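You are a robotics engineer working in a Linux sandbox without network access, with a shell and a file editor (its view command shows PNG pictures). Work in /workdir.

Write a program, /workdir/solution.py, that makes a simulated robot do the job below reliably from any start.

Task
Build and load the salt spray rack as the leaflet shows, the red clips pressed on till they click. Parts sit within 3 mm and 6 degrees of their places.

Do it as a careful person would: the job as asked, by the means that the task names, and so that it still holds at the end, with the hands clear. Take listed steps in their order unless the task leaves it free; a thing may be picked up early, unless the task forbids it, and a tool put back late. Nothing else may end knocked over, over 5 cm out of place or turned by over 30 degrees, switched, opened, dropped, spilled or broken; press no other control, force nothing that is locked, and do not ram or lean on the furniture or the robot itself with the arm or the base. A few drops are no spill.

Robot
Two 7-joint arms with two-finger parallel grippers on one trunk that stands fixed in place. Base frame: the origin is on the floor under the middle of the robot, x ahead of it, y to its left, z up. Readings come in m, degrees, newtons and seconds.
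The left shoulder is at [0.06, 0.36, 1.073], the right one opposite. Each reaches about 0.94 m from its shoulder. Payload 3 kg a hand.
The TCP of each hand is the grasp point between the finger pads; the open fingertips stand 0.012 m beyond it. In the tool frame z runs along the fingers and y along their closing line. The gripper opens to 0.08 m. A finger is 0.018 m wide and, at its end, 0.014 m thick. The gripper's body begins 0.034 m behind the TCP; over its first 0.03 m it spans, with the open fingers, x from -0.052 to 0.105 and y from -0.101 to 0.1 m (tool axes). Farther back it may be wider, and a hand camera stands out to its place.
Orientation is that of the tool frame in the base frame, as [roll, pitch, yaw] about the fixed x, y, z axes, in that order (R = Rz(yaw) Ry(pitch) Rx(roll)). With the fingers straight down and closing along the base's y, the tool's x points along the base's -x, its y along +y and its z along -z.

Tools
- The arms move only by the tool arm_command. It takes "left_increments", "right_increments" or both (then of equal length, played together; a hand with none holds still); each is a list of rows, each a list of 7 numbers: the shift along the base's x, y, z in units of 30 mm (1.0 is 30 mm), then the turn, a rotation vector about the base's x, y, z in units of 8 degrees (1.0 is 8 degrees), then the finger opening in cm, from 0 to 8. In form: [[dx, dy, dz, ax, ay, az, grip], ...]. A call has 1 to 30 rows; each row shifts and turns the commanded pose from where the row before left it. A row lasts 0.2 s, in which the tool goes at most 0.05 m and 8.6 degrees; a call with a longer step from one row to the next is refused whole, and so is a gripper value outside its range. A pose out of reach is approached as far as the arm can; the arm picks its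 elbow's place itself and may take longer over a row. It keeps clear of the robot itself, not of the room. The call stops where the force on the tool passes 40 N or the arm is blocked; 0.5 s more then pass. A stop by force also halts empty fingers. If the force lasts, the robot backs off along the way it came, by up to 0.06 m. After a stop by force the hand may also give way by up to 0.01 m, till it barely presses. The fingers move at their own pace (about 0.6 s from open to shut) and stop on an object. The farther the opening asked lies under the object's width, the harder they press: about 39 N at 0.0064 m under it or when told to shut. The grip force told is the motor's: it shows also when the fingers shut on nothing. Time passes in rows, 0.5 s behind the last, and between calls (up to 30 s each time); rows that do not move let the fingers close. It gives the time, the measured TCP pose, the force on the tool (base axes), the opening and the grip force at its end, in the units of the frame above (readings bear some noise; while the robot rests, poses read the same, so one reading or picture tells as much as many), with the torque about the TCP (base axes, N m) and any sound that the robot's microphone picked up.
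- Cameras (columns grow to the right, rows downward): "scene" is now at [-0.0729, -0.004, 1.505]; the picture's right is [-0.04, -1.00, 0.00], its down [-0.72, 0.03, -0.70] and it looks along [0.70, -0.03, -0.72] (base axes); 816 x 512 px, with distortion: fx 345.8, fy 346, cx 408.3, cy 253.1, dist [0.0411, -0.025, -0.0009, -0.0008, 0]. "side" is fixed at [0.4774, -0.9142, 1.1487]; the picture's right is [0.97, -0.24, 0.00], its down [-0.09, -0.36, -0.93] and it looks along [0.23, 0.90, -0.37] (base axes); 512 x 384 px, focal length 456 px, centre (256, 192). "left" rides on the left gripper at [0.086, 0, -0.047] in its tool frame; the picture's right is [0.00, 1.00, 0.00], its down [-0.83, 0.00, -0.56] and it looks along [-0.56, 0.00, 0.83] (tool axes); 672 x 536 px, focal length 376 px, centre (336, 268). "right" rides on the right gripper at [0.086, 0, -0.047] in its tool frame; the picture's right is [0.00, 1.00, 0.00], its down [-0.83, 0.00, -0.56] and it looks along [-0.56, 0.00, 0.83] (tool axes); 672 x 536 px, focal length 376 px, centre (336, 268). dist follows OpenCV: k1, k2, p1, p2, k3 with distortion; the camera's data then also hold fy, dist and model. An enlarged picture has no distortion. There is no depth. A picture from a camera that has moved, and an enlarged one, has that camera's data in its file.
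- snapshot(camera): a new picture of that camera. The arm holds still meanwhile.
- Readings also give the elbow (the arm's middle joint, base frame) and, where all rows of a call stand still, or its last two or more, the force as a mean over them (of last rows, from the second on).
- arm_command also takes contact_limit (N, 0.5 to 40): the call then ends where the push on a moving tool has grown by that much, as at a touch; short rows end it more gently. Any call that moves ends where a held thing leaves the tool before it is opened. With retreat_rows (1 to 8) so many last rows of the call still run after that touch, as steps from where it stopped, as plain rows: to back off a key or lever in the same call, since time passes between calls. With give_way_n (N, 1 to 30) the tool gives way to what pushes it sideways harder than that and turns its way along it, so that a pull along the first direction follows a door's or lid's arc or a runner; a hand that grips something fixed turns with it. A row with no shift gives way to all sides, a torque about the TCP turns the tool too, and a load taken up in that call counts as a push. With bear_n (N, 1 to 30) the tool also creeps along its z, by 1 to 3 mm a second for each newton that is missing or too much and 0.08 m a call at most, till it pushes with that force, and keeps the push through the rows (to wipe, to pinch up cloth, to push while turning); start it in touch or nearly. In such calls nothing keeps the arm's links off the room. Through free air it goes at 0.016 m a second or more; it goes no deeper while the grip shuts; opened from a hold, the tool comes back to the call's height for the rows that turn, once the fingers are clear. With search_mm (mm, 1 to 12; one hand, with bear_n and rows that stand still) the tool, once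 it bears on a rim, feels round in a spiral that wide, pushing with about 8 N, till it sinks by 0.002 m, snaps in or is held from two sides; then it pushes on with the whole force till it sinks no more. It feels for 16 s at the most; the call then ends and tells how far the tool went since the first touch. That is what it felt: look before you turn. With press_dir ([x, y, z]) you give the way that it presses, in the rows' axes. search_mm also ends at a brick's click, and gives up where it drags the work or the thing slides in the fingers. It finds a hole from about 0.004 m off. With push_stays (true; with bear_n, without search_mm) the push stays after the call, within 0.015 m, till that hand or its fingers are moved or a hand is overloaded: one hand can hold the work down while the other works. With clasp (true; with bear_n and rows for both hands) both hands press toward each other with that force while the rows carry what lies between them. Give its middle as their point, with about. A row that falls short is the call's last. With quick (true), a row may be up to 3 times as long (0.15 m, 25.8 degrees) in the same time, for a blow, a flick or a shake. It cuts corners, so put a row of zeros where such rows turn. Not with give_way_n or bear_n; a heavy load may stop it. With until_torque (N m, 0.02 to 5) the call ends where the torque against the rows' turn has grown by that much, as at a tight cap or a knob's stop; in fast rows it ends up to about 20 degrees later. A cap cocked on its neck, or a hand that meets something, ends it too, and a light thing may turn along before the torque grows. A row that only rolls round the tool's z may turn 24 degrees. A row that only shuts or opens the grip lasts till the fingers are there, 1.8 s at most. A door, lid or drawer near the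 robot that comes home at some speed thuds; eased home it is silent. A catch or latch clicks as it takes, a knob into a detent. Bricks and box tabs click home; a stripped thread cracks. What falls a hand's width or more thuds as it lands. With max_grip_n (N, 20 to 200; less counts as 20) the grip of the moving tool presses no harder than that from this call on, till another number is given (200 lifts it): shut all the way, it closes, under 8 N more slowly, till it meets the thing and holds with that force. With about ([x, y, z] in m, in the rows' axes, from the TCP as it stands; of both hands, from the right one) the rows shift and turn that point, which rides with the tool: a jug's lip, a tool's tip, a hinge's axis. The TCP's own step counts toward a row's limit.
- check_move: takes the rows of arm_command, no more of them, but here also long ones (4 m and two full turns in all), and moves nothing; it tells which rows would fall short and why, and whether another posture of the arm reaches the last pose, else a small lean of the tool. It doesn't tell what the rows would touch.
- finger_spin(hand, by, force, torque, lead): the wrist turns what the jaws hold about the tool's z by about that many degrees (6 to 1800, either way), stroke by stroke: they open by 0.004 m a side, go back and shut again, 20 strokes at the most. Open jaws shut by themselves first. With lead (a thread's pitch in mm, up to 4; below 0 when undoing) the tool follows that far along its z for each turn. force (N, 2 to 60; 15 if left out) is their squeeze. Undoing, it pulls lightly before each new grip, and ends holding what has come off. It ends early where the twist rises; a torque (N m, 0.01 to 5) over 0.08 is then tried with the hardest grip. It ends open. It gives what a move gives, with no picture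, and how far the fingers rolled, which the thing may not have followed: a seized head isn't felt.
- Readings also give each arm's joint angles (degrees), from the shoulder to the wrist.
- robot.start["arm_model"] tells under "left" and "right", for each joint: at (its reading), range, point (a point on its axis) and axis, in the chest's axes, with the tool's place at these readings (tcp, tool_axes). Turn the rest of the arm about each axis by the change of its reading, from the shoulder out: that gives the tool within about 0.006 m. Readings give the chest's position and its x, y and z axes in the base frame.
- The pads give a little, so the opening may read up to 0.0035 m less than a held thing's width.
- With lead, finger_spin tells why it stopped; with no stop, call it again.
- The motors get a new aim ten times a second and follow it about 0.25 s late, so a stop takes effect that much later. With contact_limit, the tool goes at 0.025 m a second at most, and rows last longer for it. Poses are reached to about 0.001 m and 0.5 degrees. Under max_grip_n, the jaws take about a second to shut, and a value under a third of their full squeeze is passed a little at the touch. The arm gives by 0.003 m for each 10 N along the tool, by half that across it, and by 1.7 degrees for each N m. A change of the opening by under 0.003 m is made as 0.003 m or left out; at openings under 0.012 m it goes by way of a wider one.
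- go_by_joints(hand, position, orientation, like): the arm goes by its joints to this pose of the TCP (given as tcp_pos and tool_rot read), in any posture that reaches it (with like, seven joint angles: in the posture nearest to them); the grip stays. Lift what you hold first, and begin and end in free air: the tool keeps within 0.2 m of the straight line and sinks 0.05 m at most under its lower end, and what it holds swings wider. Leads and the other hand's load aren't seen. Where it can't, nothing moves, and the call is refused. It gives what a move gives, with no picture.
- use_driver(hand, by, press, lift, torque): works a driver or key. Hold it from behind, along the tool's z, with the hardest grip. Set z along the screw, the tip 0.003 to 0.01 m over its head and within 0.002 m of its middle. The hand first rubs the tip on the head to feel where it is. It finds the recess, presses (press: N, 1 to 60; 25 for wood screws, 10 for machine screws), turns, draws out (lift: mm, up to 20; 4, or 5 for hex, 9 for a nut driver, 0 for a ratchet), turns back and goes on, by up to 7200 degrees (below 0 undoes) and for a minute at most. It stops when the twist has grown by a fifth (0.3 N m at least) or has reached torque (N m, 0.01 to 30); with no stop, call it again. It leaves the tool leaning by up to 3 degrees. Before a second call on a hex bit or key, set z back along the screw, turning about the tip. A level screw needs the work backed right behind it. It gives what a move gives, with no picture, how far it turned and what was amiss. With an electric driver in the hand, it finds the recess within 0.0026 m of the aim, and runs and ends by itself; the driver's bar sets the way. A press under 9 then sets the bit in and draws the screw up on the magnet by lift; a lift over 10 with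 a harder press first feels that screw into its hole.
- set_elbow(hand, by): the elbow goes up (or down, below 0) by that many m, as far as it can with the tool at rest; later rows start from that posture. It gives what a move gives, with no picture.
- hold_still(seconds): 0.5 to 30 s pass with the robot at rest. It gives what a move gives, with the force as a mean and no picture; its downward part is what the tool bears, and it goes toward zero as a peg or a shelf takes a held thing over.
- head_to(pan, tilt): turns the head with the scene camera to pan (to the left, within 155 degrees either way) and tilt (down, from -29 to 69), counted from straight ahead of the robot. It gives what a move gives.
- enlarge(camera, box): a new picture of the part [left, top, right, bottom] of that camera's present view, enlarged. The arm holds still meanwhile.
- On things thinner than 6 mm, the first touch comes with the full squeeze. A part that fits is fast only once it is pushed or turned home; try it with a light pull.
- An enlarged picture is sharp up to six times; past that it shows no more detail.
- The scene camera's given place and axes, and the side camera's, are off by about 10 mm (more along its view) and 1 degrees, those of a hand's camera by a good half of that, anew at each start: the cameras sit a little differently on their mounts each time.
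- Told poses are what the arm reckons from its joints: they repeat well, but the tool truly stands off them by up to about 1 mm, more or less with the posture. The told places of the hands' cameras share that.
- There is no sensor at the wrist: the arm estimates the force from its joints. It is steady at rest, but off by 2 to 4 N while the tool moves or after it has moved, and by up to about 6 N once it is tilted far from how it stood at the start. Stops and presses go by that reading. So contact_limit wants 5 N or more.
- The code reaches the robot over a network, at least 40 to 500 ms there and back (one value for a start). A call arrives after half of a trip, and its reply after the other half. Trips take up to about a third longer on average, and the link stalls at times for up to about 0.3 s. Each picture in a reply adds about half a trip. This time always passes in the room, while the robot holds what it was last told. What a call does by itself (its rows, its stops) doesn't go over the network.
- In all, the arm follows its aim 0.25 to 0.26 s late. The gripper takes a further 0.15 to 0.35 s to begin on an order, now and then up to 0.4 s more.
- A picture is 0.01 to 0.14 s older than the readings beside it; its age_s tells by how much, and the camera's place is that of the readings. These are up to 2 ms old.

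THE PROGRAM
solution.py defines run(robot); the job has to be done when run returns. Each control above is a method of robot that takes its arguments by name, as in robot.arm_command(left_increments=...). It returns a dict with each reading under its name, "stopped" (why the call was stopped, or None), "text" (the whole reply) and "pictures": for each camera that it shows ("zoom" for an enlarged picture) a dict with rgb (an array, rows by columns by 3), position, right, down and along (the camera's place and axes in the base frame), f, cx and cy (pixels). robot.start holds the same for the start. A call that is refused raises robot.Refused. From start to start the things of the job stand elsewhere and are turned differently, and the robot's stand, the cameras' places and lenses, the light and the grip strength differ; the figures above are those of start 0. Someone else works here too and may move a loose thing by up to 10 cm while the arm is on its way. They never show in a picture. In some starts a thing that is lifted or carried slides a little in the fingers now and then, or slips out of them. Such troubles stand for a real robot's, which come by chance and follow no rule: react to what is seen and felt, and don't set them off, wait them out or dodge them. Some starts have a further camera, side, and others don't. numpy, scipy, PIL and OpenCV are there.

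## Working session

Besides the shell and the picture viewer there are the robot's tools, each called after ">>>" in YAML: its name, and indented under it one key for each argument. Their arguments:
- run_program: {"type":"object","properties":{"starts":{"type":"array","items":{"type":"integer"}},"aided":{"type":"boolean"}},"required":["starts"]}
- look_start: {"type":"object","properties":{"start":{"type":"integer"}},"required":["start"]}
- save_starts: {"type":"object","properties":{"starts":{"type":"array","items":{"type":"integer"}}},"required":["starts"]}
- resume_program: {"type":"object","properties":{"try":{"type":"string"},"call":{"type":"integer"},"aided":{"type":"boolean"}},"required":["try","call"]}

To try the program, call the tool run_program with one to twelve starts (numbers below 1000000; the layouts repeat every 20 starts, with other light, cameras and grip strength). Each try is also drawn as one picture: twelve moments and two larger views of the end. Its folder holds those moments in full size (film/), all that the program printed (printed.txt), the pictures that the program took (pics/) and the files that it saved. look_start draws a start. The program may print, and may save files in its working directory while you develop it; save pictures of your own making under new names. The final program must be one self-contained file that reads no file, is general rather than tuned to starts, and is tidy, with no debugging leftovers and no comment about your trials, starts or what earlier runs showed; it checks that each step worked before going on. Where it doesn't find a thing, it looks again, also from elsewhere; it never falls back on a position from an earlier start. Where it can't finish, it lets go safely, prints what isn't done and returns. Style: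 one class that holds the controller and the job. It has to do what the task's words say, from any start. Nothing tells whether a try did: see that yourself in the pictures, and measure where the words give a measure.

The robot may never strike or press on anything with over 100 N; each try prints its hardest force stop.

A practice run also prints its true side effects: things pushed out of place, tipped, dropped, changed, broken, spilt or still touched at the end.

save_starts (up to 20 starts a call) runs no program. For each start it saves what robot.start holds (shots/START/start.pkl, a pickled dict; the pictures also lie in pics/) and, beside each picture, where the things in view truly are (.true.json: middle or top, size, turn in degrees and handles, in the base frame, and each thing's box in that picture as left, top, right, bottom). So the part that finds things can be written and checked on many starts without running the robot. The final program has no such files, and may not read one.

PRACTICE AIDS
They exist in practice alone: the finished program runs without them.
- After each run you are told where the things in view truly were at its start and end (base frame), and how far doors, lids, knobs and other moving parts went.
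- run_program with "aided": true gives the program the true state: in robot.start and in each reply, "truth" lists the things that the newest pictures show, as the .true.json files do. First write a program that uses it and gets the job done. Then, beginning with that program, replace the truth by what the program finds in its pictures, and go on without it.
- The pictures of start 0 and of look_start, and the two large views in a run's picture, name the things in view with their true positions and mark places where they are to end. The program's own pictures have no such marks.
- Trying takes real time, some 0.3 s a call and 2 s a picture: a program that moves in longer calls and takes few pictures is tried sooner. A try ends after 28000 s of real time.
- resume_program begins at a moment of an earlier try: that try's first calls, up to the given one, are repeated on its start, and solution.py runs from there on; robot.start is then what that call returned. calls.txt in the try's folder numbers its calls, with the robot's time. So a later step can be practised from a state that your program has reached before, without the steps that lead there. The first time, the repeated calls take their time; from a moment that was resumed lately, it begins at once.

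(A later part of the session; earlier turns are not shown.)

```bash
cd /workdir; cat src/h_plan.py
```

```text
# ---------------------------------------------------------------------------------------------
# Planning: which hand and which grip take a part from where it lies to its seat
# ---------------------------------------------------------------------------------------------

WIDE_OPEN, HOVER = 0.08, 0.012
REGRIP_COST, OUT_OF_GRASP = 6, 105
BENCH_FRONT, BENCH_SIDE = 0.22, 0.6


def make_room(things, base, snags=()):
    """Maps of the heights of some things on the bench, as they are and with growing margins.
    snags: the tool poses at which moves have failed."""
    heights = height_map(things, base[2, 3])
    return Record(base=base, snags=snags, bare=heights,
                  tight=widened(heights, 2), loose=widened(heights, 7), wide=widened(heights, 22))


def brink(base, points):
    """The risk that a part which falls at some points leaves the bench: 1 at its edge."""
    x, y, _ = np.moveaxis(carry(inverse(base), points), -1, 0)
    return np.exp(-np.minimum(BENCH_FRONT + x, BENCH_SIDE - np.abs(y)) / 0.05)


def ways(kind, grips, gives, up):
    """The tool poses and costs, by twin, give and grip, of all ways to put a hand on a part."""
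    square = kind.twins[:, None, None] @ grips.tools
    pads, slopes = pose((square @ PAD)[..., :3, 3]), gives[:, None]
    tools = pads @ turn(unit(np.cross(square[..., :3, 1], up)), slopes) @ inverse(pads) @ square
    return tools, np.broadcast_to(grips.costs + (slopes / 5) ** 2, tools.shape[:3])


def squared(where, grip, share):
    """A part's pose in the tool's frame once the closing pads have centred it for a grip, and
    turned it a share of the way to it."""
    closing, pads = where[:3, :3] @ grip[:3, 1], PAD[:3, 3]
    square = PAD @ turn(unit(np.cross(closing, Y)), share * np.arccos(min(closing[1], 1)) / DEG) @ inverse(PAD) @ where
    return pose(Y * (pads - (square @ grip @ PAD)[:3, 3])) @ square


def lift_needed(room, tools, openings):
    """How much higher the hand has to be to keep clear of things, and to keep well clear."""
    fingers, palm = carry(tools, finger_points(openings)), carry(tools, PALM_POINTS)
    return (np.maximum(0.7 * MM - headroom(room.tight, fingers), 4 * MM - headroom(room.loose, palm)),
            np.maximum(-headroom(room.loose, fingers), 10 * MM - headroom(room.wide, palm)))


def least_openings(form, axes, tools, widths):
    """How wide the fingers must open to come straight down over a part (infinite if they cannot)."""
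    alone, openings = pose((0.8, 0, 0), axes), np.full(len(tools), np.inf)
    room = make_room([Record(shape=form, pose=alone)], pose(-Z))
    for extra in np.array([8, 12, 17, 24, 32, 44]) * MM:
        left = np.flatnonzero(np.isinf(openings) & (widths + extra <= WIDE_OPEN))
        left = left[lift_needed(room, alone @ tools[left], widths[left] + extra - 1.5 * MM)[0] <= 0]
        openings[left] = widths[left] + extra
    return openings


def within_reach(arm, tools):
    return norm(carry(tools, -0.207 * Z) - arm.points[0]) < 0.81


def posture_cost(arm, room, tools):
    """The strain of an arm at some tool poses, how near its wrist comes to things, and how like
    they are to those that have failed."""
    joints, strain = solve_arm(arm, tools)
    for snag in room.snags:
        closing, fingers = (norm(np.cross(tools[:, :3, k], snag[:3, k])) for k in (1, 2))
        apart = norm(tools[:, :2, 3] - snag[:2, 3])
        strain += 9 * np.exp(-(apart / 0.02) ** 2 - (closing / 0.4) ** 2 - (fingers / 0.5) ** 2)
    spare = headroom(room.wide, wrist_points(arm, joints))
    return strain + np.where(spare > 5 * MM, 2 * np.exp(-spare.clip(0) / 0.02), np.inf)


def rate(arm, room, kind, grips, gives, places, lift):
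    """All ways in which a hand has the room and the reach to hold a part at one of some places,
    if need be staying higher by up to lift. The places differ by a shift and a turn about z."""
    tools, costs = ways(kind, grips, gives, places[0][2, :3])
    lean = np.arccos(np.clip(-(places[0] @ tools)[..., 2, 2], -1, 1)) / DEG
    twin, give, grip = np.nonzero(lean < 68)
    tools, costs = tools[twin, give, grip], (costs + (lean / 35) ** 2)[twin, give, grip]
    place, way = np.nonzero(within_reach(arm, places[:, None] @ tools))
    openings = grips.openings[grip]
    unset = np.unique(way[np.isinf(openings[way])])
    openings[unset] = least_openings(kind.shape, places[0][:3, :3], tools[unset], grips.widths[grip[unset]])
    place, way = (a[np.isfinite(openings[way])] for a in (place, way))
    needed, wanted = lift_needed(room, places[place] @ tools[way], openings[way])
    place, way, needed, wanted = (a[needed <= lift] for a in (place, way, needed.clip(0), wanted))
    at, cost = pose(np.outer(needed, Z)) @ places[place] @ tools[way], costs[way]
    if len(way):
        cost = cost + posture_cost(arm, room, at) + np.sqrt(needed / MM) + 1.5 * (wanted > needed + 2 * MM)
    return Record(cost=cost, tool=at, place=place, twin=twin[way], give=gives[give[way]], grip=grip[way],
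                  opening=openings[way], lift=needed)


def cheapest(options, extra=0):
    """The best one of some rated ways, or None."""
    costs = options.cost + extra
    if not np.isfinite(costs).any():
        return None
    best = costs.argmin()
    return Record(**{**{key: values[best] for key, values in vars(options).items()}, "cost": costs[best]})


def least_by(groups, count, costs):
    least = np.full(count, np.inf)
    np.minimum.at(least, groups, costs)
    return least


def rate_taking(arm, room, thing):
    """The ways to take a part. Those in which a finger hardly gets down to it cost more."""
    kind, height = thing.kind, np.ptp(carry(thing.pose, thing.shape.corners)[:, 2])
    options = rate(arm, room, kind, kind.grips, kind.gives, thing.pose[None], min(5 * MM, 0.7 * MM + 0.35 * height))
    short = options.lift + kind.grips.widths[options.grip] / 2 * np.abs(np.sin(options.give * DEG))
    options.cost += np.maximum(0, short / MM - 4) ** 2
    return options


def rate_seating(arm, room, kind, grips, seat):
    """The ways to seat a part. Those in which the camera loses sight of its foot cost more."""
    options = rate(arm, room, kind, grips, kind.gives[:3], seat[None], kind.drop)
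    sight = np.linspace(seat[:3, 3], (options.tool @ CAMERA)[:, :3, 3], 20, axis=1)
    options.cost += np.abs(options.give) + 2 * (headroom(room.bare, sight + seat[:3, 2] * (kind.depth + HOVER)) < 0)
    return options


def rate_parking(arm, room, kind, grips, lot):
    return rate(arm, room, kind, grips, kind.gives[:1], lot.places, lot.drop)


def parking_lots(arms, room, thing, seat):
    """Good free places on the bench to put a part down on its way to a seat, in groups that lie
    alike. Without a seat they are well away from where the part lay."""
    kind, form, base, lots = thing.kind, thing.shape, room.base, []
    spots = np.array(list(product(range(-180, 150, 15), range(-540, 541, 20), [0]))) * MM
    at, yaws = carry(base, spots), np.arange(0, 360, 30)
    apart = norm(at - middle_of(thing))
    detour = 12 * np.exp(-(apart / 0.1) ** 2) + apart if seat is None else 2 * (apart + norm(at - seat[:3, 3]))
    far = [(np.maximum(0, norm((at - arm.points[0])[:, :2]) - 0.62) / 0.07) ** 2 for arm in arms.values()]
    for rest, rest_cost in zip(kind.rests, kind.rest_costs):
        lying = rest @ pose(-(form.low + form.high) / 2)
        lying[2, 3] -= lowest(form, lying)
        alike = (np.abs((lying @ kind.twins)[:, 2, :3] - lying[2, :3]).max(1) < 0.01).sum()
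        places = base @ pose(spots) @ turn(Z, yaws[yaws < 360 / alike])[:, None] @ lying
        points = carry(places, sparse(form.edges.at, 10 * MM))
        floor = ground(room.bare, points).min(-1)
        places[..., 2, 3] += floor - base[2, 3]
        costs = REGRIP_COST + rest_cost + detour + 8 * brink(base, points).max(-1) \
            + 1.5 * (ground(room.wide, points).max(-1) > floor + MM) + (floor > base[2, 3] + MM)
        costs[(ground(room.loose, points).max(-1) > floor + MM) | (floor > base[2, 3] + 10 * MM)] = np.inf
        chosen = sorted({(i, k) for i, row in enumerate(costs) for strain in (*far, sum(far))
                         for k in spread_out(at, row + strain, 4)})
        if chosen:
            chosen = tuple(np.transpose(chosen))
            lots.append(Record(places=places[chosen], costs=costs[chosen],
                               drop=5 * MM if lying[2, 3] < 12 * MM else MM))
    return lots


def spread_out(spots, costs, count):
    """Yields the indices of some cheap spots that are not next to each other."""
    for _ in range(count):
        if np.isfinite(costs.min()):
            yield costs.argmin()
            costs = np.where(norm(spots - spots[costs.argmin()]) < 0.06, np.inf, costs)


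def onward_costs(arms, room, kind, seat, lots):
    """For each hand and grip, what it costs to get a part to its seat from there, by way of some
    lots if need be; without a seat, to one of the lots. Notes the same for the lots' places."""
    count, onward = len(kind.grips.costs), {}
    for hand in HANDS:
        onward[hand] = np.full(count, np.inf)
        if seat is not None:
            options = rate_seating(arms[hand], room, kind, kind.grips, seat)
            onward[hand] = least_by(options.grip, count, options.cost)
    holds = [(lot, hand, rate_parking(arms[hand], room, kind, kind.grips, lot)) for lot in lots for hand in HANDS]
    for lot in lots:
        lot.onward = lot.costs + (0 if seat is None else np.inf)
    for _ in range(4):
        for lot, hand, hold in holds:
            leaving = least_by(hold.place, len(lot.places), hold.cost + onward[hand][hold.grip])
            lot.onward = np.minimum(lot.onward, lot.costs + leaving)
        for lot, hand, hold in holds:
            onward[hand] = np.minimum(onward[hand], least_by(hold.grip, count, hold.cost + lot.onward[hold.place]))
    return onward


def plan_taking(arms, room, thing, seat):
    """The hand and the grip with which to start a part toward its seat, or None."""
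    taking = {hand: rate_taking(arms[hand], room, thing) for hand in HANDS}
    for relay in (False, True):
        onward = onward_costs(arms, room, thing.kind, seat, parking_lots(arms, room, thing, seat) if relay else [])
        moves = [Record(hand=hand, thing=thing, **vars(best)) for hand in HANDS
                 if (best := cheapest(taking[hand], onward[hand][taking[hand].grip]))]
        move = min(moves, key=lambda m: m.cost, default=None)
        if move and move.cost < 2 * REGRIP_COST or not any(np.isfinite(t.cost).any() for t in taking.values()):
            break
    return move


def is_held_by_shank(held):
    return held.thing.shape is BOLT and held.width < HEAD_WIDTH * MM


def is_held_well(held):
    """Whether a held part's pose is known well enough to seat it. It takes more after each setback."""
    return held.share + 0.2 * is_held_by_shank(held) > 0.52 + 0.12 * held.setbacks


def plan_putting(arms, room, held, seat):
    """Where and how to put down a held part: in its seat, or at a place on its way there. Or None."""
    kind, arm = held.thing.kind, arms[held.hand]
    grip = Record(tools=inverse(held.pose)[None], widths=kind.grips.widths[[held.grip]],
                  openings=kind.grips.openings[[held.grip]], costs=np.zeros(1))
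    moves = []
    if seat is not None and is_held_well(held) and (best := cheapest(rate_seating(arm, room, kind, grip, seat))):
        moves.append(Record(seated=True, goal=seat, **vars(best)))
    if not moves or moves[0].cost > 2 * REGRIP_COST:
        lots = parking_lots(arms, room, held.thing, seat)
        onward_costs(arms, room, kind, seat, lots)
        for lot in lots:
            options = rate_parking(arm, room, kind, grip, lot)
            if best := cheapest(options, np.minimum(lot.onward, 99 + lot.costs)[options.place]):
                moves.append(Record(seated=False, goal=lot.places[best.place], **vars(best)))
    return min(moves, key=lambda m: m.cost, default=None)


def dragged(thing, spots, strokes):
    """The poses that a part goes through when some spots of it are drawn along by some strokes."""
    middle = middle_of(thing)
    spread = 1.5 * (norm((carry(thing.pose, thing.shape.skin) - middle)[:, :2]) ** 2).mean()
    step, moves = strokes / 6, [pose(np.broadcast_to(middle, spots.shape))]
    for _ in range(6):
        lever = (moves[-1][:, :3, :3] @ ((spots - middle) * (1, 1, 0))[..., None])[..., 0]
        spin = np.cross(lever, step) / (spread + norm(lever) ** 2)[:, None]
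        axes = (turn(Z, spin[:, 2] / DEG) @ moves[-1])[:, :3, :3]
        moves.append(pose(moves[-1][:, :3, 3] + step - np.cross(spin, lever), axes))
    return np.array(moves) @ pose(-middle) @ thing.pose


def shoving_cost(room, swept, lengths):
    """How badly a part would shove other things, or rub them along, on each of some drags."""
    levels = np.maximum(swept[..., 2], room.base[2, 3]) + 2 * MM
    deep = [(ground(-widened(-room.bare, depth), swept) > levels).any(-1) for depth in (2, 7, 13, 21)]
    rubs = (ground(room.bare, swept) > room.base[2, 3] + 2 * MM).any(-1)
    return lengths * (150 * deep[0].mean(0) + 100 * rubs.mean(0)) + np.dot((1, 3, 6, 30), np.any(deep, 1))


def level_steps(count, least, most):
    """Random horizontal vectors with lengths in a range."""
    return turn(Z, RANDOM.uniform(0, 360, count))[:, :3, 0] * RANDOM.uniform(least, most, (count, 1))


def presses(arm, room, thing):
    """Random spots on top of a part, and poses in which the shut fingers can press on them."""
    count, skin, own = 12000, carry(thing.pose, thing.shape.skin), height_map([thing], 0)
    tops = skin[(skin[:, 2] > ground(own, skin) - MM) & (skin[:, 2] < 3 * MM - ground(widened(-own, 3), skin))]
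    spots = RANDOM.choice(tops if len(tops) else skin[[skin[:, 2].argmax()]], count)
    tools = tool_pose(np.zeros(3), level_steps(count, 0, 55 * DEG), RANDOM.uniform(-np.pi, np.pi, count))
    tips = carry(tools, box(18, 29, (12, 12)) * MM)
    tools[:, :3, 3] = spots - tips[np.arange(count), tips[..., 2].argmin(1)]
    good = np.flatnonzero(within_reach(arm, tools))[:3000]
    good = good[headroom(own, carry(tools[good], np.r_[finger_points(0), PALM_POINTS])) > -1.5 * MM]
    good = good[lift_needed(room, tools[good], 0)[0] <= 0]
    good = good[np.isfinite(posture_cost(arm, room, tools[good]))] if len(good) else good
    return spots[good], tools[good]


def rate_dragging(arm, room, thing):
    """Random strokes of the shut fingers, pressed on top of a part."""
    spots, tools = presses(arm, room, thing)
    if not len(spots):
        return Record(cost=np.zeros(0))
    some, strokes = RANDOM.integers(len(spots), size=4000), level_steps(4000, 0.02, 0.16)
    spots, tools, shifts = spots[some], tools[some], np.linspace(0, strokes, 7)
    sinking = Z * np.clip(spots[:, 2:] - room.base[2, 3] - 13 * MM, 0, 14 * MM)
    blocked = np.any([lift_needed(room, pose(shift - sinking) @ tools, 0)[0] > 0 for shift in shifts[2:]], 0)
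    poses = dragged(thing, spots, strokes)
    swept = carry(poses, sparse(thing.shape.edges.at, 8 * MM))
    nearest = norm((swept[-1] - arm.points[0])[..., :2]).min(-1)
    cost = sum(shoving_cost(room, points[1:], norm(strokes)) for points in (swept, swept[0] + shifts[:, :, None])) \
        + 12 * brink(room.base, swept[-1]).max(-1) + 20 * norm(strokes) + 200 * np.maximum(0, nearest - 0.77) \
        + sum(posture_cost(arm, room, pose(shift) @ tools) for shift in shifts[[0, -1]]) / 3
    return Record(cost=np.where(blocked, np.inf, cost), tool=tools, stroke=strokes, result=poses[-1])


def come_to_rest(room, thing, move):
    """The part as it will lie after a drag, which tips it over if it stands on a narrow side."""
    skin, where = carry(thing.pose, thing.shape.skin), move.result
    headings = turn(Z, np.arange(0, 360, 2))[:, :3, 0]
    widths = np.ptp(skin @ headings.T, axis=0) + (headings @ unit(move.stroke) < 0.8)
    if np.ptp(skin[:, 2]) > 1.5 * widths.min():
        middle, tipping = middle_of(thing), turn(np.cross(Z, headings[widths.argmin()]), 90)
        where = pose(middle + move.stroke) @ tipping @ pose(-middle) @ thing.pose
    where = levelled(thing.kind, where)
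    where[2, 3] -= headroom(room.bare, carry(where, thing.shape.edges.at)).clip(0)
    return Record(kind=thing.kind, shape=thing.shape, pose=where)


def taking_cost(arms, room, thing):
    return min((1.5 * rate_taking(arm, room, thing).cost).min(initial=OUT_OF_GRASP) for arm in arms.values())


def plan_dragging(arms, room, thing):
    """A stroke that drags or tips a part to where it is easier to take, or None."""
    best = None
    for hand, arm in arms.items():
        options = rate_dragging(arm, room, thing)
        for _ in range(600):
            move = cheapest(options)
            if not move or best and move.cost > best.cost:
                break
            options.cost[distance(thing.shape, options.result, move.result) < 0.015] = np.inf
            move.cost += taking_cost(arms, room, come_to_rest(room, thing, move))
            if not best or move.cost < best.cost:
                best = Record(hand=hand, thing=thing, **vars(move))
    return best
```

```bash
cd /workdir; sed -n 1,480p src/k_robot.py
```

```text
# ---------------------------------------------------------------------------------------------
# The controller and the job
# ---------------------------------------------------------------------------------------------

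BENCH_HEIGHT = 0.74
SURE, LIKELY = 0.62, 0.52
AT_EASE = turn(Z, -60) @ DOWN
ARM_STIFFNESS = 1500
ROW_UNITS = np.repeat([0.03, 8 * DEG], 3)
BAR_SHIFTS = np.array([1.2 * Y, -1.2 * Y, 2.4 * Y, -2.4 * Y, 1.5 * X, -1.5 * X]) * MM


class Setback(Exception):
    """A move did not work out, and may be tried again."""


class Stuck(Exception):
    """The job cannot go on."""


def raised(where, height, axis=Z):
    return pose(axis * height) @ where


def is_in_place(kind, where, meant):
    middle, spin = (kind.shape.low + kind.shape.high) / 2, between(meant, where)[3:]
    spin = np.cross(spin, meant[:3, 2]) if kind.twins is ROUND else spin
    return norm((carry(where, middle) - carry(meant, middle)) / (1, 1, 1.25)) < 3.6 * MM and norm(spin) < 5 * DEG


def is_easy(move):
    return move is not None and move.cost < 45


def frees(drag):
    """Whether a part can be taken after a drag."""
    return drag is not None and drag.cost < OUT_OF_GRASP


class RackBuilder:
    def __init__(self, robot):
        self.robot, self.state = robot, robot.start
        chest = pose(self.state["chest position"], np.array(self.state["chest axes"]).T)
        self.arms = {hand: make_arm(self.state["arm_model"][hand], chest) for hand in HANDS}
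        self.sizes = {name: np.array(p["rgb"].shape[1::-1]) for name, p in self.state["pictures"].items()}
        self.focals = {name: p["f"] for name, p in self.state["pictures"].items()}
        self.lenses, self.offsets = {}, {hand: np.zeros(6) for hand in HANDS}
        self.jaws = {hand: WIDE_OPEN for hand in HANDS}
        self.things, self.base, self.bench, self.homes = [], None, BENCH_HEIGHT, {}
        self.held, self.working, self.sounds = None, None, ""
        self.last_seen, self.mirages, self.snags, self.troubles = {}, [], [], []

    # -- Readings and motion --------------------------------------------------------------------

    def told(self, hand):
        axes = Rotation.from_euler("xyz", self.state[hand + "_tool_rot"], degrees=True).as_matrix()
        return pose(self.state[hand + "_tcp_pos"], axes)

    def tool(self, hand):
        """The tool's pose, in agreement with the last picture of its camera."""
        return nudged(self.told(hand), self.offsets[hand])

    def joints(self, hand):
        return np.array(self.state[hand + "_joint angles"]) * DEG

    def opening(self, hand):
        return self.state[hand + "_opening"]

    def force(self, hand):
        return np.array(self.state[hand + "_wrist_force"])

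    def drive(self, hand, tools, openings=None, **options):
        """Takes a hand through some poses, one a row. Tells whether nothing stopped it."""
        openings = [self.jaws[hand]] * len(tools) if openings is None else openings
        for first in range(0, len(tools), 30):
            chunk = np.array(tools[first:first + 30])
            steps = between(np.r_[[self.tool(hand)], chunk[:-1]], chunk) / ROW_UNITS
            steps /= np.maximum(1, np.maximum(norm(steps[:, :3]) / 1.6, norm(steps[:, 3:]) / 1.05))[:, None]
            rows = np.c_[steps, 100 * np.array(openings[first:first + 30])].round(6).tolist()
            self.state = self.robot.arm_command(**{hand + "_increments": rows}, **options)
            self.sounds += str(self.state.get("heard", ""))
            if self.state["stopped"]:
                return False
        return True

    def line(self, start, goal, step):
        """Poses along a straight line, a step apart at most."""
        way = between(start, goal)
        count = int(max(norm(way[:3]) / step, norm(way[3:]) / (7.5 * DEG))) + 1
        return [nudged(start, way * (i + 1) / count) for i in range(count)]

    def slide(self, hand, goal, step, **options):
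        return self.drive(hand, self.line(self.tool(hand), goal, step) + [goal], **options)

    def set_jaws(self, hand, opening, **options):
        self.jaws[hand] = opening
        self.drive(hand, [self.tool(hand)], **options)

    def twist_to(self, hand, tools, joints):
        """The turns about the vertical that get a hand to some poses, the way round that its joints go."""
        change = lean_and_twist(tools)[1] - lean_and_twist(self.tool(hand))[1]
        passed = forward(self.arms[hand], np.linspace(self.joints(hand), joints, 10).reshape(-1, 7))[0]
        twists = np.unwrap(lean_and_twist(passed)[1].reshape(10, -1), axis=0)
        return change + 2 * np.pi * np.round((twists[-1] - twists[0] - change) / (2 * np.pi))

    def hand_points(self, hand, opening):
        """Points of a hand and of what it holds, in its tool frame."""
        points = np.r_[PALM_POINTS, finger_points(self.opening(hand)), finger_points(opening)]
        if self.held and self.held.hand == hand:
            points = np.r_[points, carry(self.held.pose, sparse(self.held.thing.shape.edges.at, 8 * MM))]
        return points

    def others(self, *some):
        """All known things but some, and but the one that is held."""
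        return [t for t in self.things if not any(t is s for s in (*some, self.held and self.held.thing))]

    def room(self, *gone):
        return make_room(self.others(*gone), self.base.pose, self.snags)

    def route(self, hand, goal, opening):
        """Poses that lead from over a hand's place to over a goal: clear of all on the bench, within
        the arm's reach, with the wrist bent, and with a held part well inside the bench's edges."""
        arm, start, points = self.arms[hand], self.tool(hand), self.hand_points(hand, opening)
        heights = np.maximum(widened(height_map(self.others(), self.bench), 25), self.bench + 0.05)
        (lean, twist), end_lean = lean_and_twist(start), lean_and_twist(goal)[0]
        change, = self.twist_to(hand, goal[None], solve_arm(arm, goal[None])[0])
        shift, swing = goal[:3, 3] - start[:3, 3], end_lean - lean
        count = int(max(norm(shift) / 0.03, (abs(change) + norm(swing)) / (8 * DEG))) + 2
        t, routes = np.linspace(0, 1, count + 1)[:, None], []
        for pull, righting in product((0, 0.03, 0.07, 0.12, 0.2, *(-0.04, -0.08, -0.12) * bool(self.held)),
                                      (0, min(norm(swing), 0.8))):
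            at = start[:3, 3] + t * shift
            at += pull * (1 - np.abs(2 * t - 1) ** 3) * unit((arm.points[0] - at) * (1, 1, 0))
            route = tool_pose(at, (lean + t * swing) * (1 - 4 * righting * t * (1 - t)), twist + t[:, 0] * change)
            floor = at[:, 2] + 0.02 - headroom(heights, carry(route, points))
            floor = ndimage.maximum_filter1d(np.maximum(floor, at[:, 2]), 3)
            route[:, 2, 3] = (floor - 0.015 * np.abs(np.subtract.outer(*[np.arange(count + 1)] * 2))).max(1)
            joints, strain = solve_arm(arm, route[1:-1])
            risk = 0.1 + brink(self.base.pose, at[1:]) if self.held else np.ones(count)
            cost = np.isinf(strain).sum() + 0.02 * (joints[:, 5] < 10 * DEG).sum() + 0.001 * righting
            routes.append((cost + norm(np.diff(at, axis=0)) @ risk, route))
        return min(routes, key=lambda r: r[0])[1]

    def miss(self, hand, goal):
        """How far a hand is from a pose; a turn counts by what it does 0.1 m from the pads."""
        return norm(between(self.tool(hand), goal) * (1, 1, 1, 0.1, 0.1, 0.1))

    def cross(self, hand, goal, opening=None):
        """Takes a hand straight up, across, where its fingers go to an opening, and straight down.
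        Tells whether the arm has followed."""
        before, after = self.jaws[hand], self.jaws[hand] if opening is None else opening
        route = self.route(hand, goal, after)
        up = self.line(self.tool(hand), route[0], 0.03)
        across = [p for a, b in zip(route, route[1:]) for p in self.line(a, b, 0.04)]
        across += across[-1:] * max(1, 6 * (after != before) - len(across))
        self.jaws[hand] = after
        free = self.drive(hand, up + across, [before] * len(up) + [after] * len(across))
        if free and self.miss(hand, route[-1]) < 0.03 and self.miss(hand, goal) > 3 * MM:
            free = self.drive(hand, self.line(self.tool(hand), goal, 0.013) + [goal] * 2)
        if not free:
            raise Setback("the hand was stopped on its way")
        self.note("crossed", self.miss(hand, route[-1]), self.miss(hand, goal))
        return self.miss(hand, goal) < 8 * MM

    def travel(self, hand, goal, opening=None):
        """Takes a hand to a goal, with the other one out of the way. An arm that is wound up, or
        does not get there, starts anew from its easiest posture."""
        if self.working != hand:
            self.withdraw(HANDS[hand == "left"])
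        if self.working != hand or (np.abs(self.joints(hand)[[2, 4]]) > np.array([75, 115]) * DEG).any():
            self.unwind(hand)
        for _ in range(2):
            if self.cross(hand, goal, opening):
                return
            self.unwind(hand)
        self.snags.append(goal)
        raise Setback("the arm does not get there")

    def withdraw(self, hand):
        self.working, shoulder = hand, self.arms[hand].points[0]
        rest = pose(shoulder + (0.36, 0.25 * shoulder[1], 0)) @ AT_EASE
        if not self.cross(hand, rest):
            self.unwind(hand)
            self.cross(hand, rest)

    def unwind(self, hand):
        """Brings an arm forward, high over the bench, in its easiest posture."""
        self.working, ready = hand, pose(self.arms[hand].points[0] + (0.57, 0, -0.06)) @ AT_EASE
        rise = ready[2, 3] - self.tool(hand)[2, 3]
        if rise > 0.02 and not self.slide(hand, raised(self.tool(hand), rise), 0.03):
            raise Setback("the hand was stopped on its way up")
        with suppress(self.robot.Refused):
            self.state = self.robot.go_by_joints(
                hand=hand, position=ready[:3, 3].tolist(),
                orientation=Rotation.from_matrix(ready[:3, :3]).as_euler("xyz", degrees=True).tolist(),
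                like=(solve_arm(self.arms[hand], ready[None])[0][0] / DEG).tolist())

    # -- Looking --------------------------------------------------------------------------------

    def look(self, hand, points=None):
        """A view through a hand's camera, enlarged on some points if any are given."""
        lens, size = self.lenses[hand], self.sizes[hand]
        frame = np.r_[0, 0, size]
        if points is not None:
            whole = Record(camera=self.tool(hand) @ CAMERA @ lens.pose, f=self.focals[hand], centre=size / 2)
            pixels = project(whole, points)[0].clip(0, size)
            half = size / 2 * np.clip(((np.ptp(pixels, axis=0) + 90) / size).max(), 0.35, 1)
            middle = np.clip((pixels.min(0) + pixels.max(0)) / 2, half, size - half)
            frame = np.r_[middle - half, middle + half].round().astype(int)
        view = make_view(self.robot.enlarge(camera=hand, box=frame.tolist())["pictures"]["zoom"], lens)
        self.offsets[hand] = between(self.told(hand), view.told @ inverse(CAMERA))
        view.fingers = [Record(shape=FINGER, pose=self.tool(hand) @ p) for p in finger_poses(self.opening(hand))]
        return view

    def viewpoints(self, hand, aim, distance, count, twist_apart=0):
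        """Tool poses that show a point from well spread directions, in a handy order."""
        around, slope, roll = np.array(list(product(range(0, 360, 30), (8, 22, 36), range(0, 360, 30)))).T
        around = around + RANDOM.uniform(0, 30)
        eyes = pose(aim) @ turn(Z, around) @ turn(Y, slope) @ turn(Z, roll) @ pose(Z * distance) @ DOWN
        tools = eyes @ inverse(CAMERA)
        joints, cost = solve_arm(self.arms[hand], tools)
        twist = self.twist_to(hand, tools, joints) / DEG
        cost = cost + (norm(lean_and_twist(tools)[0]) / (35 * DEG)) ** 2 + np.abs(twist) / 150
        heights = widened(height_map(self.others(), self.bench + 0.06), 25)
        cost[headroom(heights, carry(tools, self.hand_points(hand, WIDE_OPEN))) < 0.02] = np.inf
        chosen = []
        while len(chosen) < count and np.isfinite(cost.min()):
            chosen.append(cost.argmin())
            apart = norm(eyes[:, :3, 2] - eyes[chosen[-1], :3, 2]) / DEG
            cost += 8 * np.exp(-(apart / 28) ** 2) + twist_apart * np.exp(-((twist - twist[chosen[-1]]) / 60) ** 2)
        chosen.sort(key=lambda i: twist[i])
        return tools[chosen[::-1] if chosen and abs(twist[chosen[-1]]) < abs(twist[chosen[0]]) else chosen]

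    def look_around(self, hand, aim, distance, count, points=None, twist_apart=0):
        views = []
        for tool in self.viewpoints(hand, aim, distance, count, twist_apart):
            try:
                self.travel(hand, tool, None if self.held else WIDE_OPEN)
            except Setback:
                self.recover()
            views.append(self.look(hand, points))
            if self.held:
                views[-1].fingers.append(Record(shape=self.held.thing.shape, pose=self.tool(hand) @ self.held.pose))
        return views

    def nearer_hand(self, point):
        return min(HANDS, key=lambda hand: norm(self.arms[hand].points[0] - point) - 0.03 * (hand == self.working))

    # -- Finding things -------------------------------------------------------------------------

    def find_mat(self):
        """Roughly where the green mat lies, from the head's camera."""
        for pan in (None, 0, 40, -40):
            if pan is not None:
                self.state = self.robot.head_to(pan=pan, tilt=45)
            picture = self.robot.enlarge(camera="scene", box=[0, 0, *self.sizes["scene"].tolist()])["pictures"]["zoom"]
            view = make_view(picture, make_lens(np.median(picture["rgb"].reshape(-1, 3), 0)))
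            pixels = np.argwhere(ndimage.binary_opening(tint(view, "green") > 0.5, iterations=2))[:, ::-1]
            rays = np.c_[(pixels - view.centre) / view.f, np.ones(len(pixels))] @ view.camera[:3, :3].T
            points = view.camera[:3, 3] + rays * (self.bench - view.camera[2, 3]) / rays[:, 2:].clip(max=-0.1)
            if len(points) > 300:
                points = points[norm(points - np.median(points, 0)) < 0.4]
                return np.percentile(points, (1, 99), 0).mean(0)
        raise Stuck("the mat is not in sight")

    def calibrate(self, hand, aim):
        """Views the base from all round, to learn its pose and how the hand's camera truly sits.
        Returns the base, the views, and the view of the finger pads."""
        for _ in range(3):
            lens = self.lenses[hand] = make_lens(np.full(3, 150.0))
            views = self.look_around(hand, aim, 0.32, 4, twist_apart=6)
            pads = pad_view(views)
            guess = best_guess([clues(v, "grey", [], 4) for v in views], RACK_BASE, aim, self.bench)
            base = Record(kind=RACK_BASE, shape=BASE, pose=guess, seat=None)
            adjust(views, [base], (12, 8, 5, 3, 2, 1.3, 1), [pads])
            if support(views, BASE, base.pose) > 0.62 and support([pads], OPEN_PADS, np.eye(4)) > 0.68:
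                plate = carry(base.pose, box((10, 70), 100, (PLATE, PLATE)) * MM)
                lens.grey = np.median(np.concatenate([pick(v.rgb, project(v, plate)[0]) for v in views]), 0)
                return base, views, pads
        raise Stuck("the base is not in sight")

    def side_of(self, hand):
        return carry(self.base.pose, (-0.03, 0.31 if hand == "left" else -0.31, 0))

    def survey(self):
        """Finds the base, calibrates both cameras on it, and finds all that stands around it."""
        aim, views, pad_views = self.find_mat(), [], []
        self.things = [Record(shape=shape([unseen]), pose=pose(aim), seat=None)
                       for unseen in (box((170, 450), 700, (0, 270)), box(600, 1200, (0, 80)))]
        for hand in HANDS:
            self.base, near, pads = self.calibrate(hand, aim)
            aim, self.bench = self.base.pose[:3, 3], self.base.pose[2, 3]
            views += near + self.look_around(hand, self.side_of(hand), 0.38, 4)
            pad_views.append(pads)
        self.things = [self.base]
        for kind in BOARDS:
            self.find_fixture(kind, views)
        adjust(views, self.things, (5, 3, 2, 1.3, 1), pad_views)
        self.bench = self.base.pose[2, 3]
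        self.homes = {board.kind.name: middle_of(board) for board in self.boards()}
        for kind in CLUTTER:
            self.find_fixture(kind, views)
        self.find_parts(PARTS, views)
        for kind in PARTS:
            if self.missing(kind):
                self.search(kind)

    def search(self, kind):
        """Looks for the missing parts of a kind: where one was last seen, then all over the bench."""
        aims = [self.side_of("left"), self.side_of("right"), self.base.pose[:3, 3]]
        aims = [(aim, 0.34, 4) for aim in (aims if any(kind is k for k in FRAME_PARTS) else aims[1:] + aims[:1])]
        if kind.name in self.last_seen:
            aim = np.r_[self.last_seen.pop(kind.name)[:2], self.bench + 0.02]
            aims = [(aim, 0.27, 3)] + sorted(aims, key=lambda a: norm(a[0] - aim))
        for aim, distance, count in aims:
            views = self.look_around(self.nearer_hand(aim), aim, distance, count)
            self.recheck(views)
            self.find_parts([k for k in PARTS if k is kind or k.name in self.last_seen], views)
            if not self.missing(kind):
                return

    def recheck(self, views):
        """Checks the boards and the loose parts that some views show, as they may have been pushed."""
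        for thing in self.boards() + self.loose():
            others = self.others(thing)
            if sum(len(seen_edges(view, thing.shape, thing.pose, others).at) for view in views) < 130:
                continue
            where, share = fit(views, thing.shape, thing.pose, 3 * MM, others, errors((2, 2, 0.2), (0.1, 0.1, 0.7)))
            self.note("recheck", thing, views[0], where, share)
            if not thing.kind.fixture:
                if share < 0.42:
                    self.forget(thing, middle_of(thing))
            elif share > 0.6:
                thing.pose = where
            else:
                self.find_board(thing)

    def find_board(self, board):
        views = self.look_around(self.nearer_hand(middle_of(board)), middle_of(board), 0.38, 3)
        self.things = self.others(board)
        self.find_fixture(board.kind, views)
        if self.missing(board.kind):
            self.things.append(board)

    def forget(self, thing, spot):
        self.things = [t for t in self.things if t is not thing]
        self.last_seen[thing.kind.name] = spot

    def doubt(self, thing):
        """Forgets a part, and takes only a sure find for it at the same place again."""
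        self.mirages.append(thing)
        self.forget(thing, middle_of(thing))

    def of_kind(self, kind):
        return [t for t in self.things if t.kind is kind]

    def loose(self, kind=None):
        return [t for t in self.others() if t.seat is None and not t.kind.fixture and (kind is None or t.kind is kind)]

    def boards(self):
        return [board for kind in BOARDS for board in self.of_kind(kind)]

    def seated(self):
        return [t for t in self.things if t.seat is not None]

    def find_fixture(self, kind, views):
        """Searches some views for a board, or for one of the things that stand around."""
        evidence = [clues(v, kind.colour, [t for t in self.things if t.kind.blocks_view], 4) for v in views]
        score, best = 0, None
        for spot in islice(self.hot_spots(evidence, 0.012, 0.1), 9):
            where = best_guess(evidence, kind, spot, self.bench)
            where = fit(views, kind.shape, where, 8 * MM, slack=LEVEL * 0.03 + 1e-4)[0]
            (colour,), (edges,) = likeness(evidence, kind.shape, where[None])
            overlap = (gaps(carry(where, kind.shape.skin), self.things, 0.01) < 5 * MM).mean()
            if colour > 0.1 and overlap < 0.4 and colour + edges > score:
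                score, best = colour + edges, where
            if score > kind.sure:
                break
        if score > 0.7 * kind.sure:
            self.add(kind, best)

    def find_parts(self, kinds, views):
        """Searches some views for the parts of some kinds that are not known yet."""
        views, before = [without(v, self.things) for v in views], len(self.things)
        for kind in kinds:
            doubtful, known = [], len(self.things)
            masks = [t for t in self.things if t.kind.blocks_view]
            for score, where in chain(self.candidates(kind, views, masks),
                                      self.candidates(kind, views, [t for t in masks if t.kind.fixture])):
                doubtful.append((score, where))
                if score > SURE:
                    self.add(kind, where)
            for score, where in sorted(doubtful, key=lambda d: -d[0]):
                if score > LIKELY and self.missing(kind) and self.is_free(kind, where, self.mirages):
                    self.add(kind, where)
            views = [without(v, self.things[known:]) for v in views]
        self.sort_finishes([t for t in self.things[before:] if t.shape is BOLT], views)

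    def sort_finishes(self, bolts, views):
        """Deals the finishes out among some bolts by their colours."""
        kinds, shares = [bolt.kind for bolt in bolts], {}
        for kind in {k.name: k for k in kinds}.values():
            evidence = [clues(v, kind.colour, [], 1) for v in views]
            shares[kind.name] = likeness(evidence, BOLT, np.array([b.pose for b in bolts]))[0]
        if bolts:
            for kind, i in zip(kinds, linear_sum_assignment([-shares[k.name] for k in kinds])[1]):
                bolts[i].kind = kind

    def missing(self, kind):
        return kind.count - len(self.of_kind(kind))

    def is_free(self, kind, where, mirages=()):
        """Whether no known part already fills the room that a new one would take."""
        parts = [t for t in [*self.things, *mirages] if not t.kind.fixture]
        return (gaps(carry(where, kind.shape.skin), parts, 2 * MM) < MM).mean() < 0.3

    def add(self, kind, where):
        if not kind.fixture:
            where = settled(kind, where, height_map([t for t in self.things if t.kind.fixture], self.bench))
        self.things.append(Record(kind=kind, shape=kind.shape, pose=where, seat=None))

    def hot_spots(self, evidence, step, apart):
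        """Yields the places over the bench where the views agree best on a colour, outside known things."""
        cells = np.moveaxis(np.mgrid[-0.33:0.27:step, -0.66:0.66:step, 0.006:0.112:1.4 * step], 0, -1)
        grid = carry(self.base.pose, cells)
        heat = heat_map(evidence, grid)
        while heat.max() > 0.002:
            spot = grid.reshape(-1, 3)[heat.argmax()]
            known = gaps(spot, self.things, 0.01) < 3 * MM and step < 0.01
            heat[norm((grid - spot) * (1, 1, known)) < (0.012 if known else apart)] = 0
            if not known:
                yield spot

    def candidates(self, kind, views, masks):
        """Yields scored poses for a missing part: from the boards' places for it, then from the
        pictures, outside some masking things."""
        if not self.missing(kind):
            return
        evidence, heights = [clues(v, kind.colour, masks, 1) for v in views], height_map(self.others(), self.bench)
        guesses = [t.pose @ home for k, board, home in HOMES for t in self.things if k is kind and t.shape is board]
        if len(kind.twins) > 4:
            floor = np.moveaxis(np.mgrid[-0.33:0.27:0.003, -0.66:0.66:0.003, 0:0.009:0.008], 0, -1)
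            guesses = standing_guesses(evidence, kind.shape, carry(self.base.pose, floor))
        spots = islice(self.hot_spots(evidence, 0.006, 0.022), 14)
        for spot, guess in chain(((g[:3, 3], g) for g in guesses), ((s, None) for s in spots)):
            near = [c for c in evidence
                    if in_frame(c.view, project(c.view, spot)[0]) and norm(c.view.camera[:3, 3] - spot) < 0.55]
            if guess is None:
                guess = best_guess(near, kind, spot, self.bench)
            where, share = polish([c.view for c in near], kind, guess, self.things)
            points = carry(where, kind.shape.edges.at)
            unlikely = len(near) < 2 or headroom(heights, points) > 0.02 or points[:, 2].min() < self.bench - 5 * MM
            if self.is_free(kind, where):
                yield share + min(likeness(near, kind.shape, where[None])[0][0] - 0.4, 0) - 0.15 * unlikely, where
            if not self.missing(kind):
                return

    # -- Close looks ----------------------------------------------------------------------------

    def confirm(self, hand, thing, least=0.58):
        """Measures a part from the hand over it, and forgets it if too few of its edges show."""
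        view, others = self.look(hand, carry(thing.pose, thing.shape.corners)), self.others(thing)
        slack, about, before = errors((2, 2, 0.3), (1, 1, 4)), pose(middle_of(thing)), thing.pose
        where, share = fit([view], thing.shape, before, 3 * MM, others, slack, about)
        rivals = [fit([view], thing.shape, start, 6 * MM, others, slack * (1 + LEVEL), about)
                  for start in (where, *(before @ other for other in thing.kind.lookalikes))]
        fits = [(1.25, where, share)] + [(1, *rival) for rival in rivals if rival[1] > max(share, 0.75)]
        _, where, share = max(fits, key=lambda f: f[0] * merit([view], thing.shape, f[1], others))
        self.note("confirm", thing, view, where, share)
        if share < least:
            self.doubt(thing)
            raise Setback(f"the {thing.kind.name} is not where it was")
        thing.pose = where
        if distance(thing.shape, before, where) > 0.012:
            raise Setback(f"the {thing.kind.name} does not lie as was planned for")

    def has_lost_hold(self):
        return self.opening(self.held.hand) < self.held.width - 5 * MM
```

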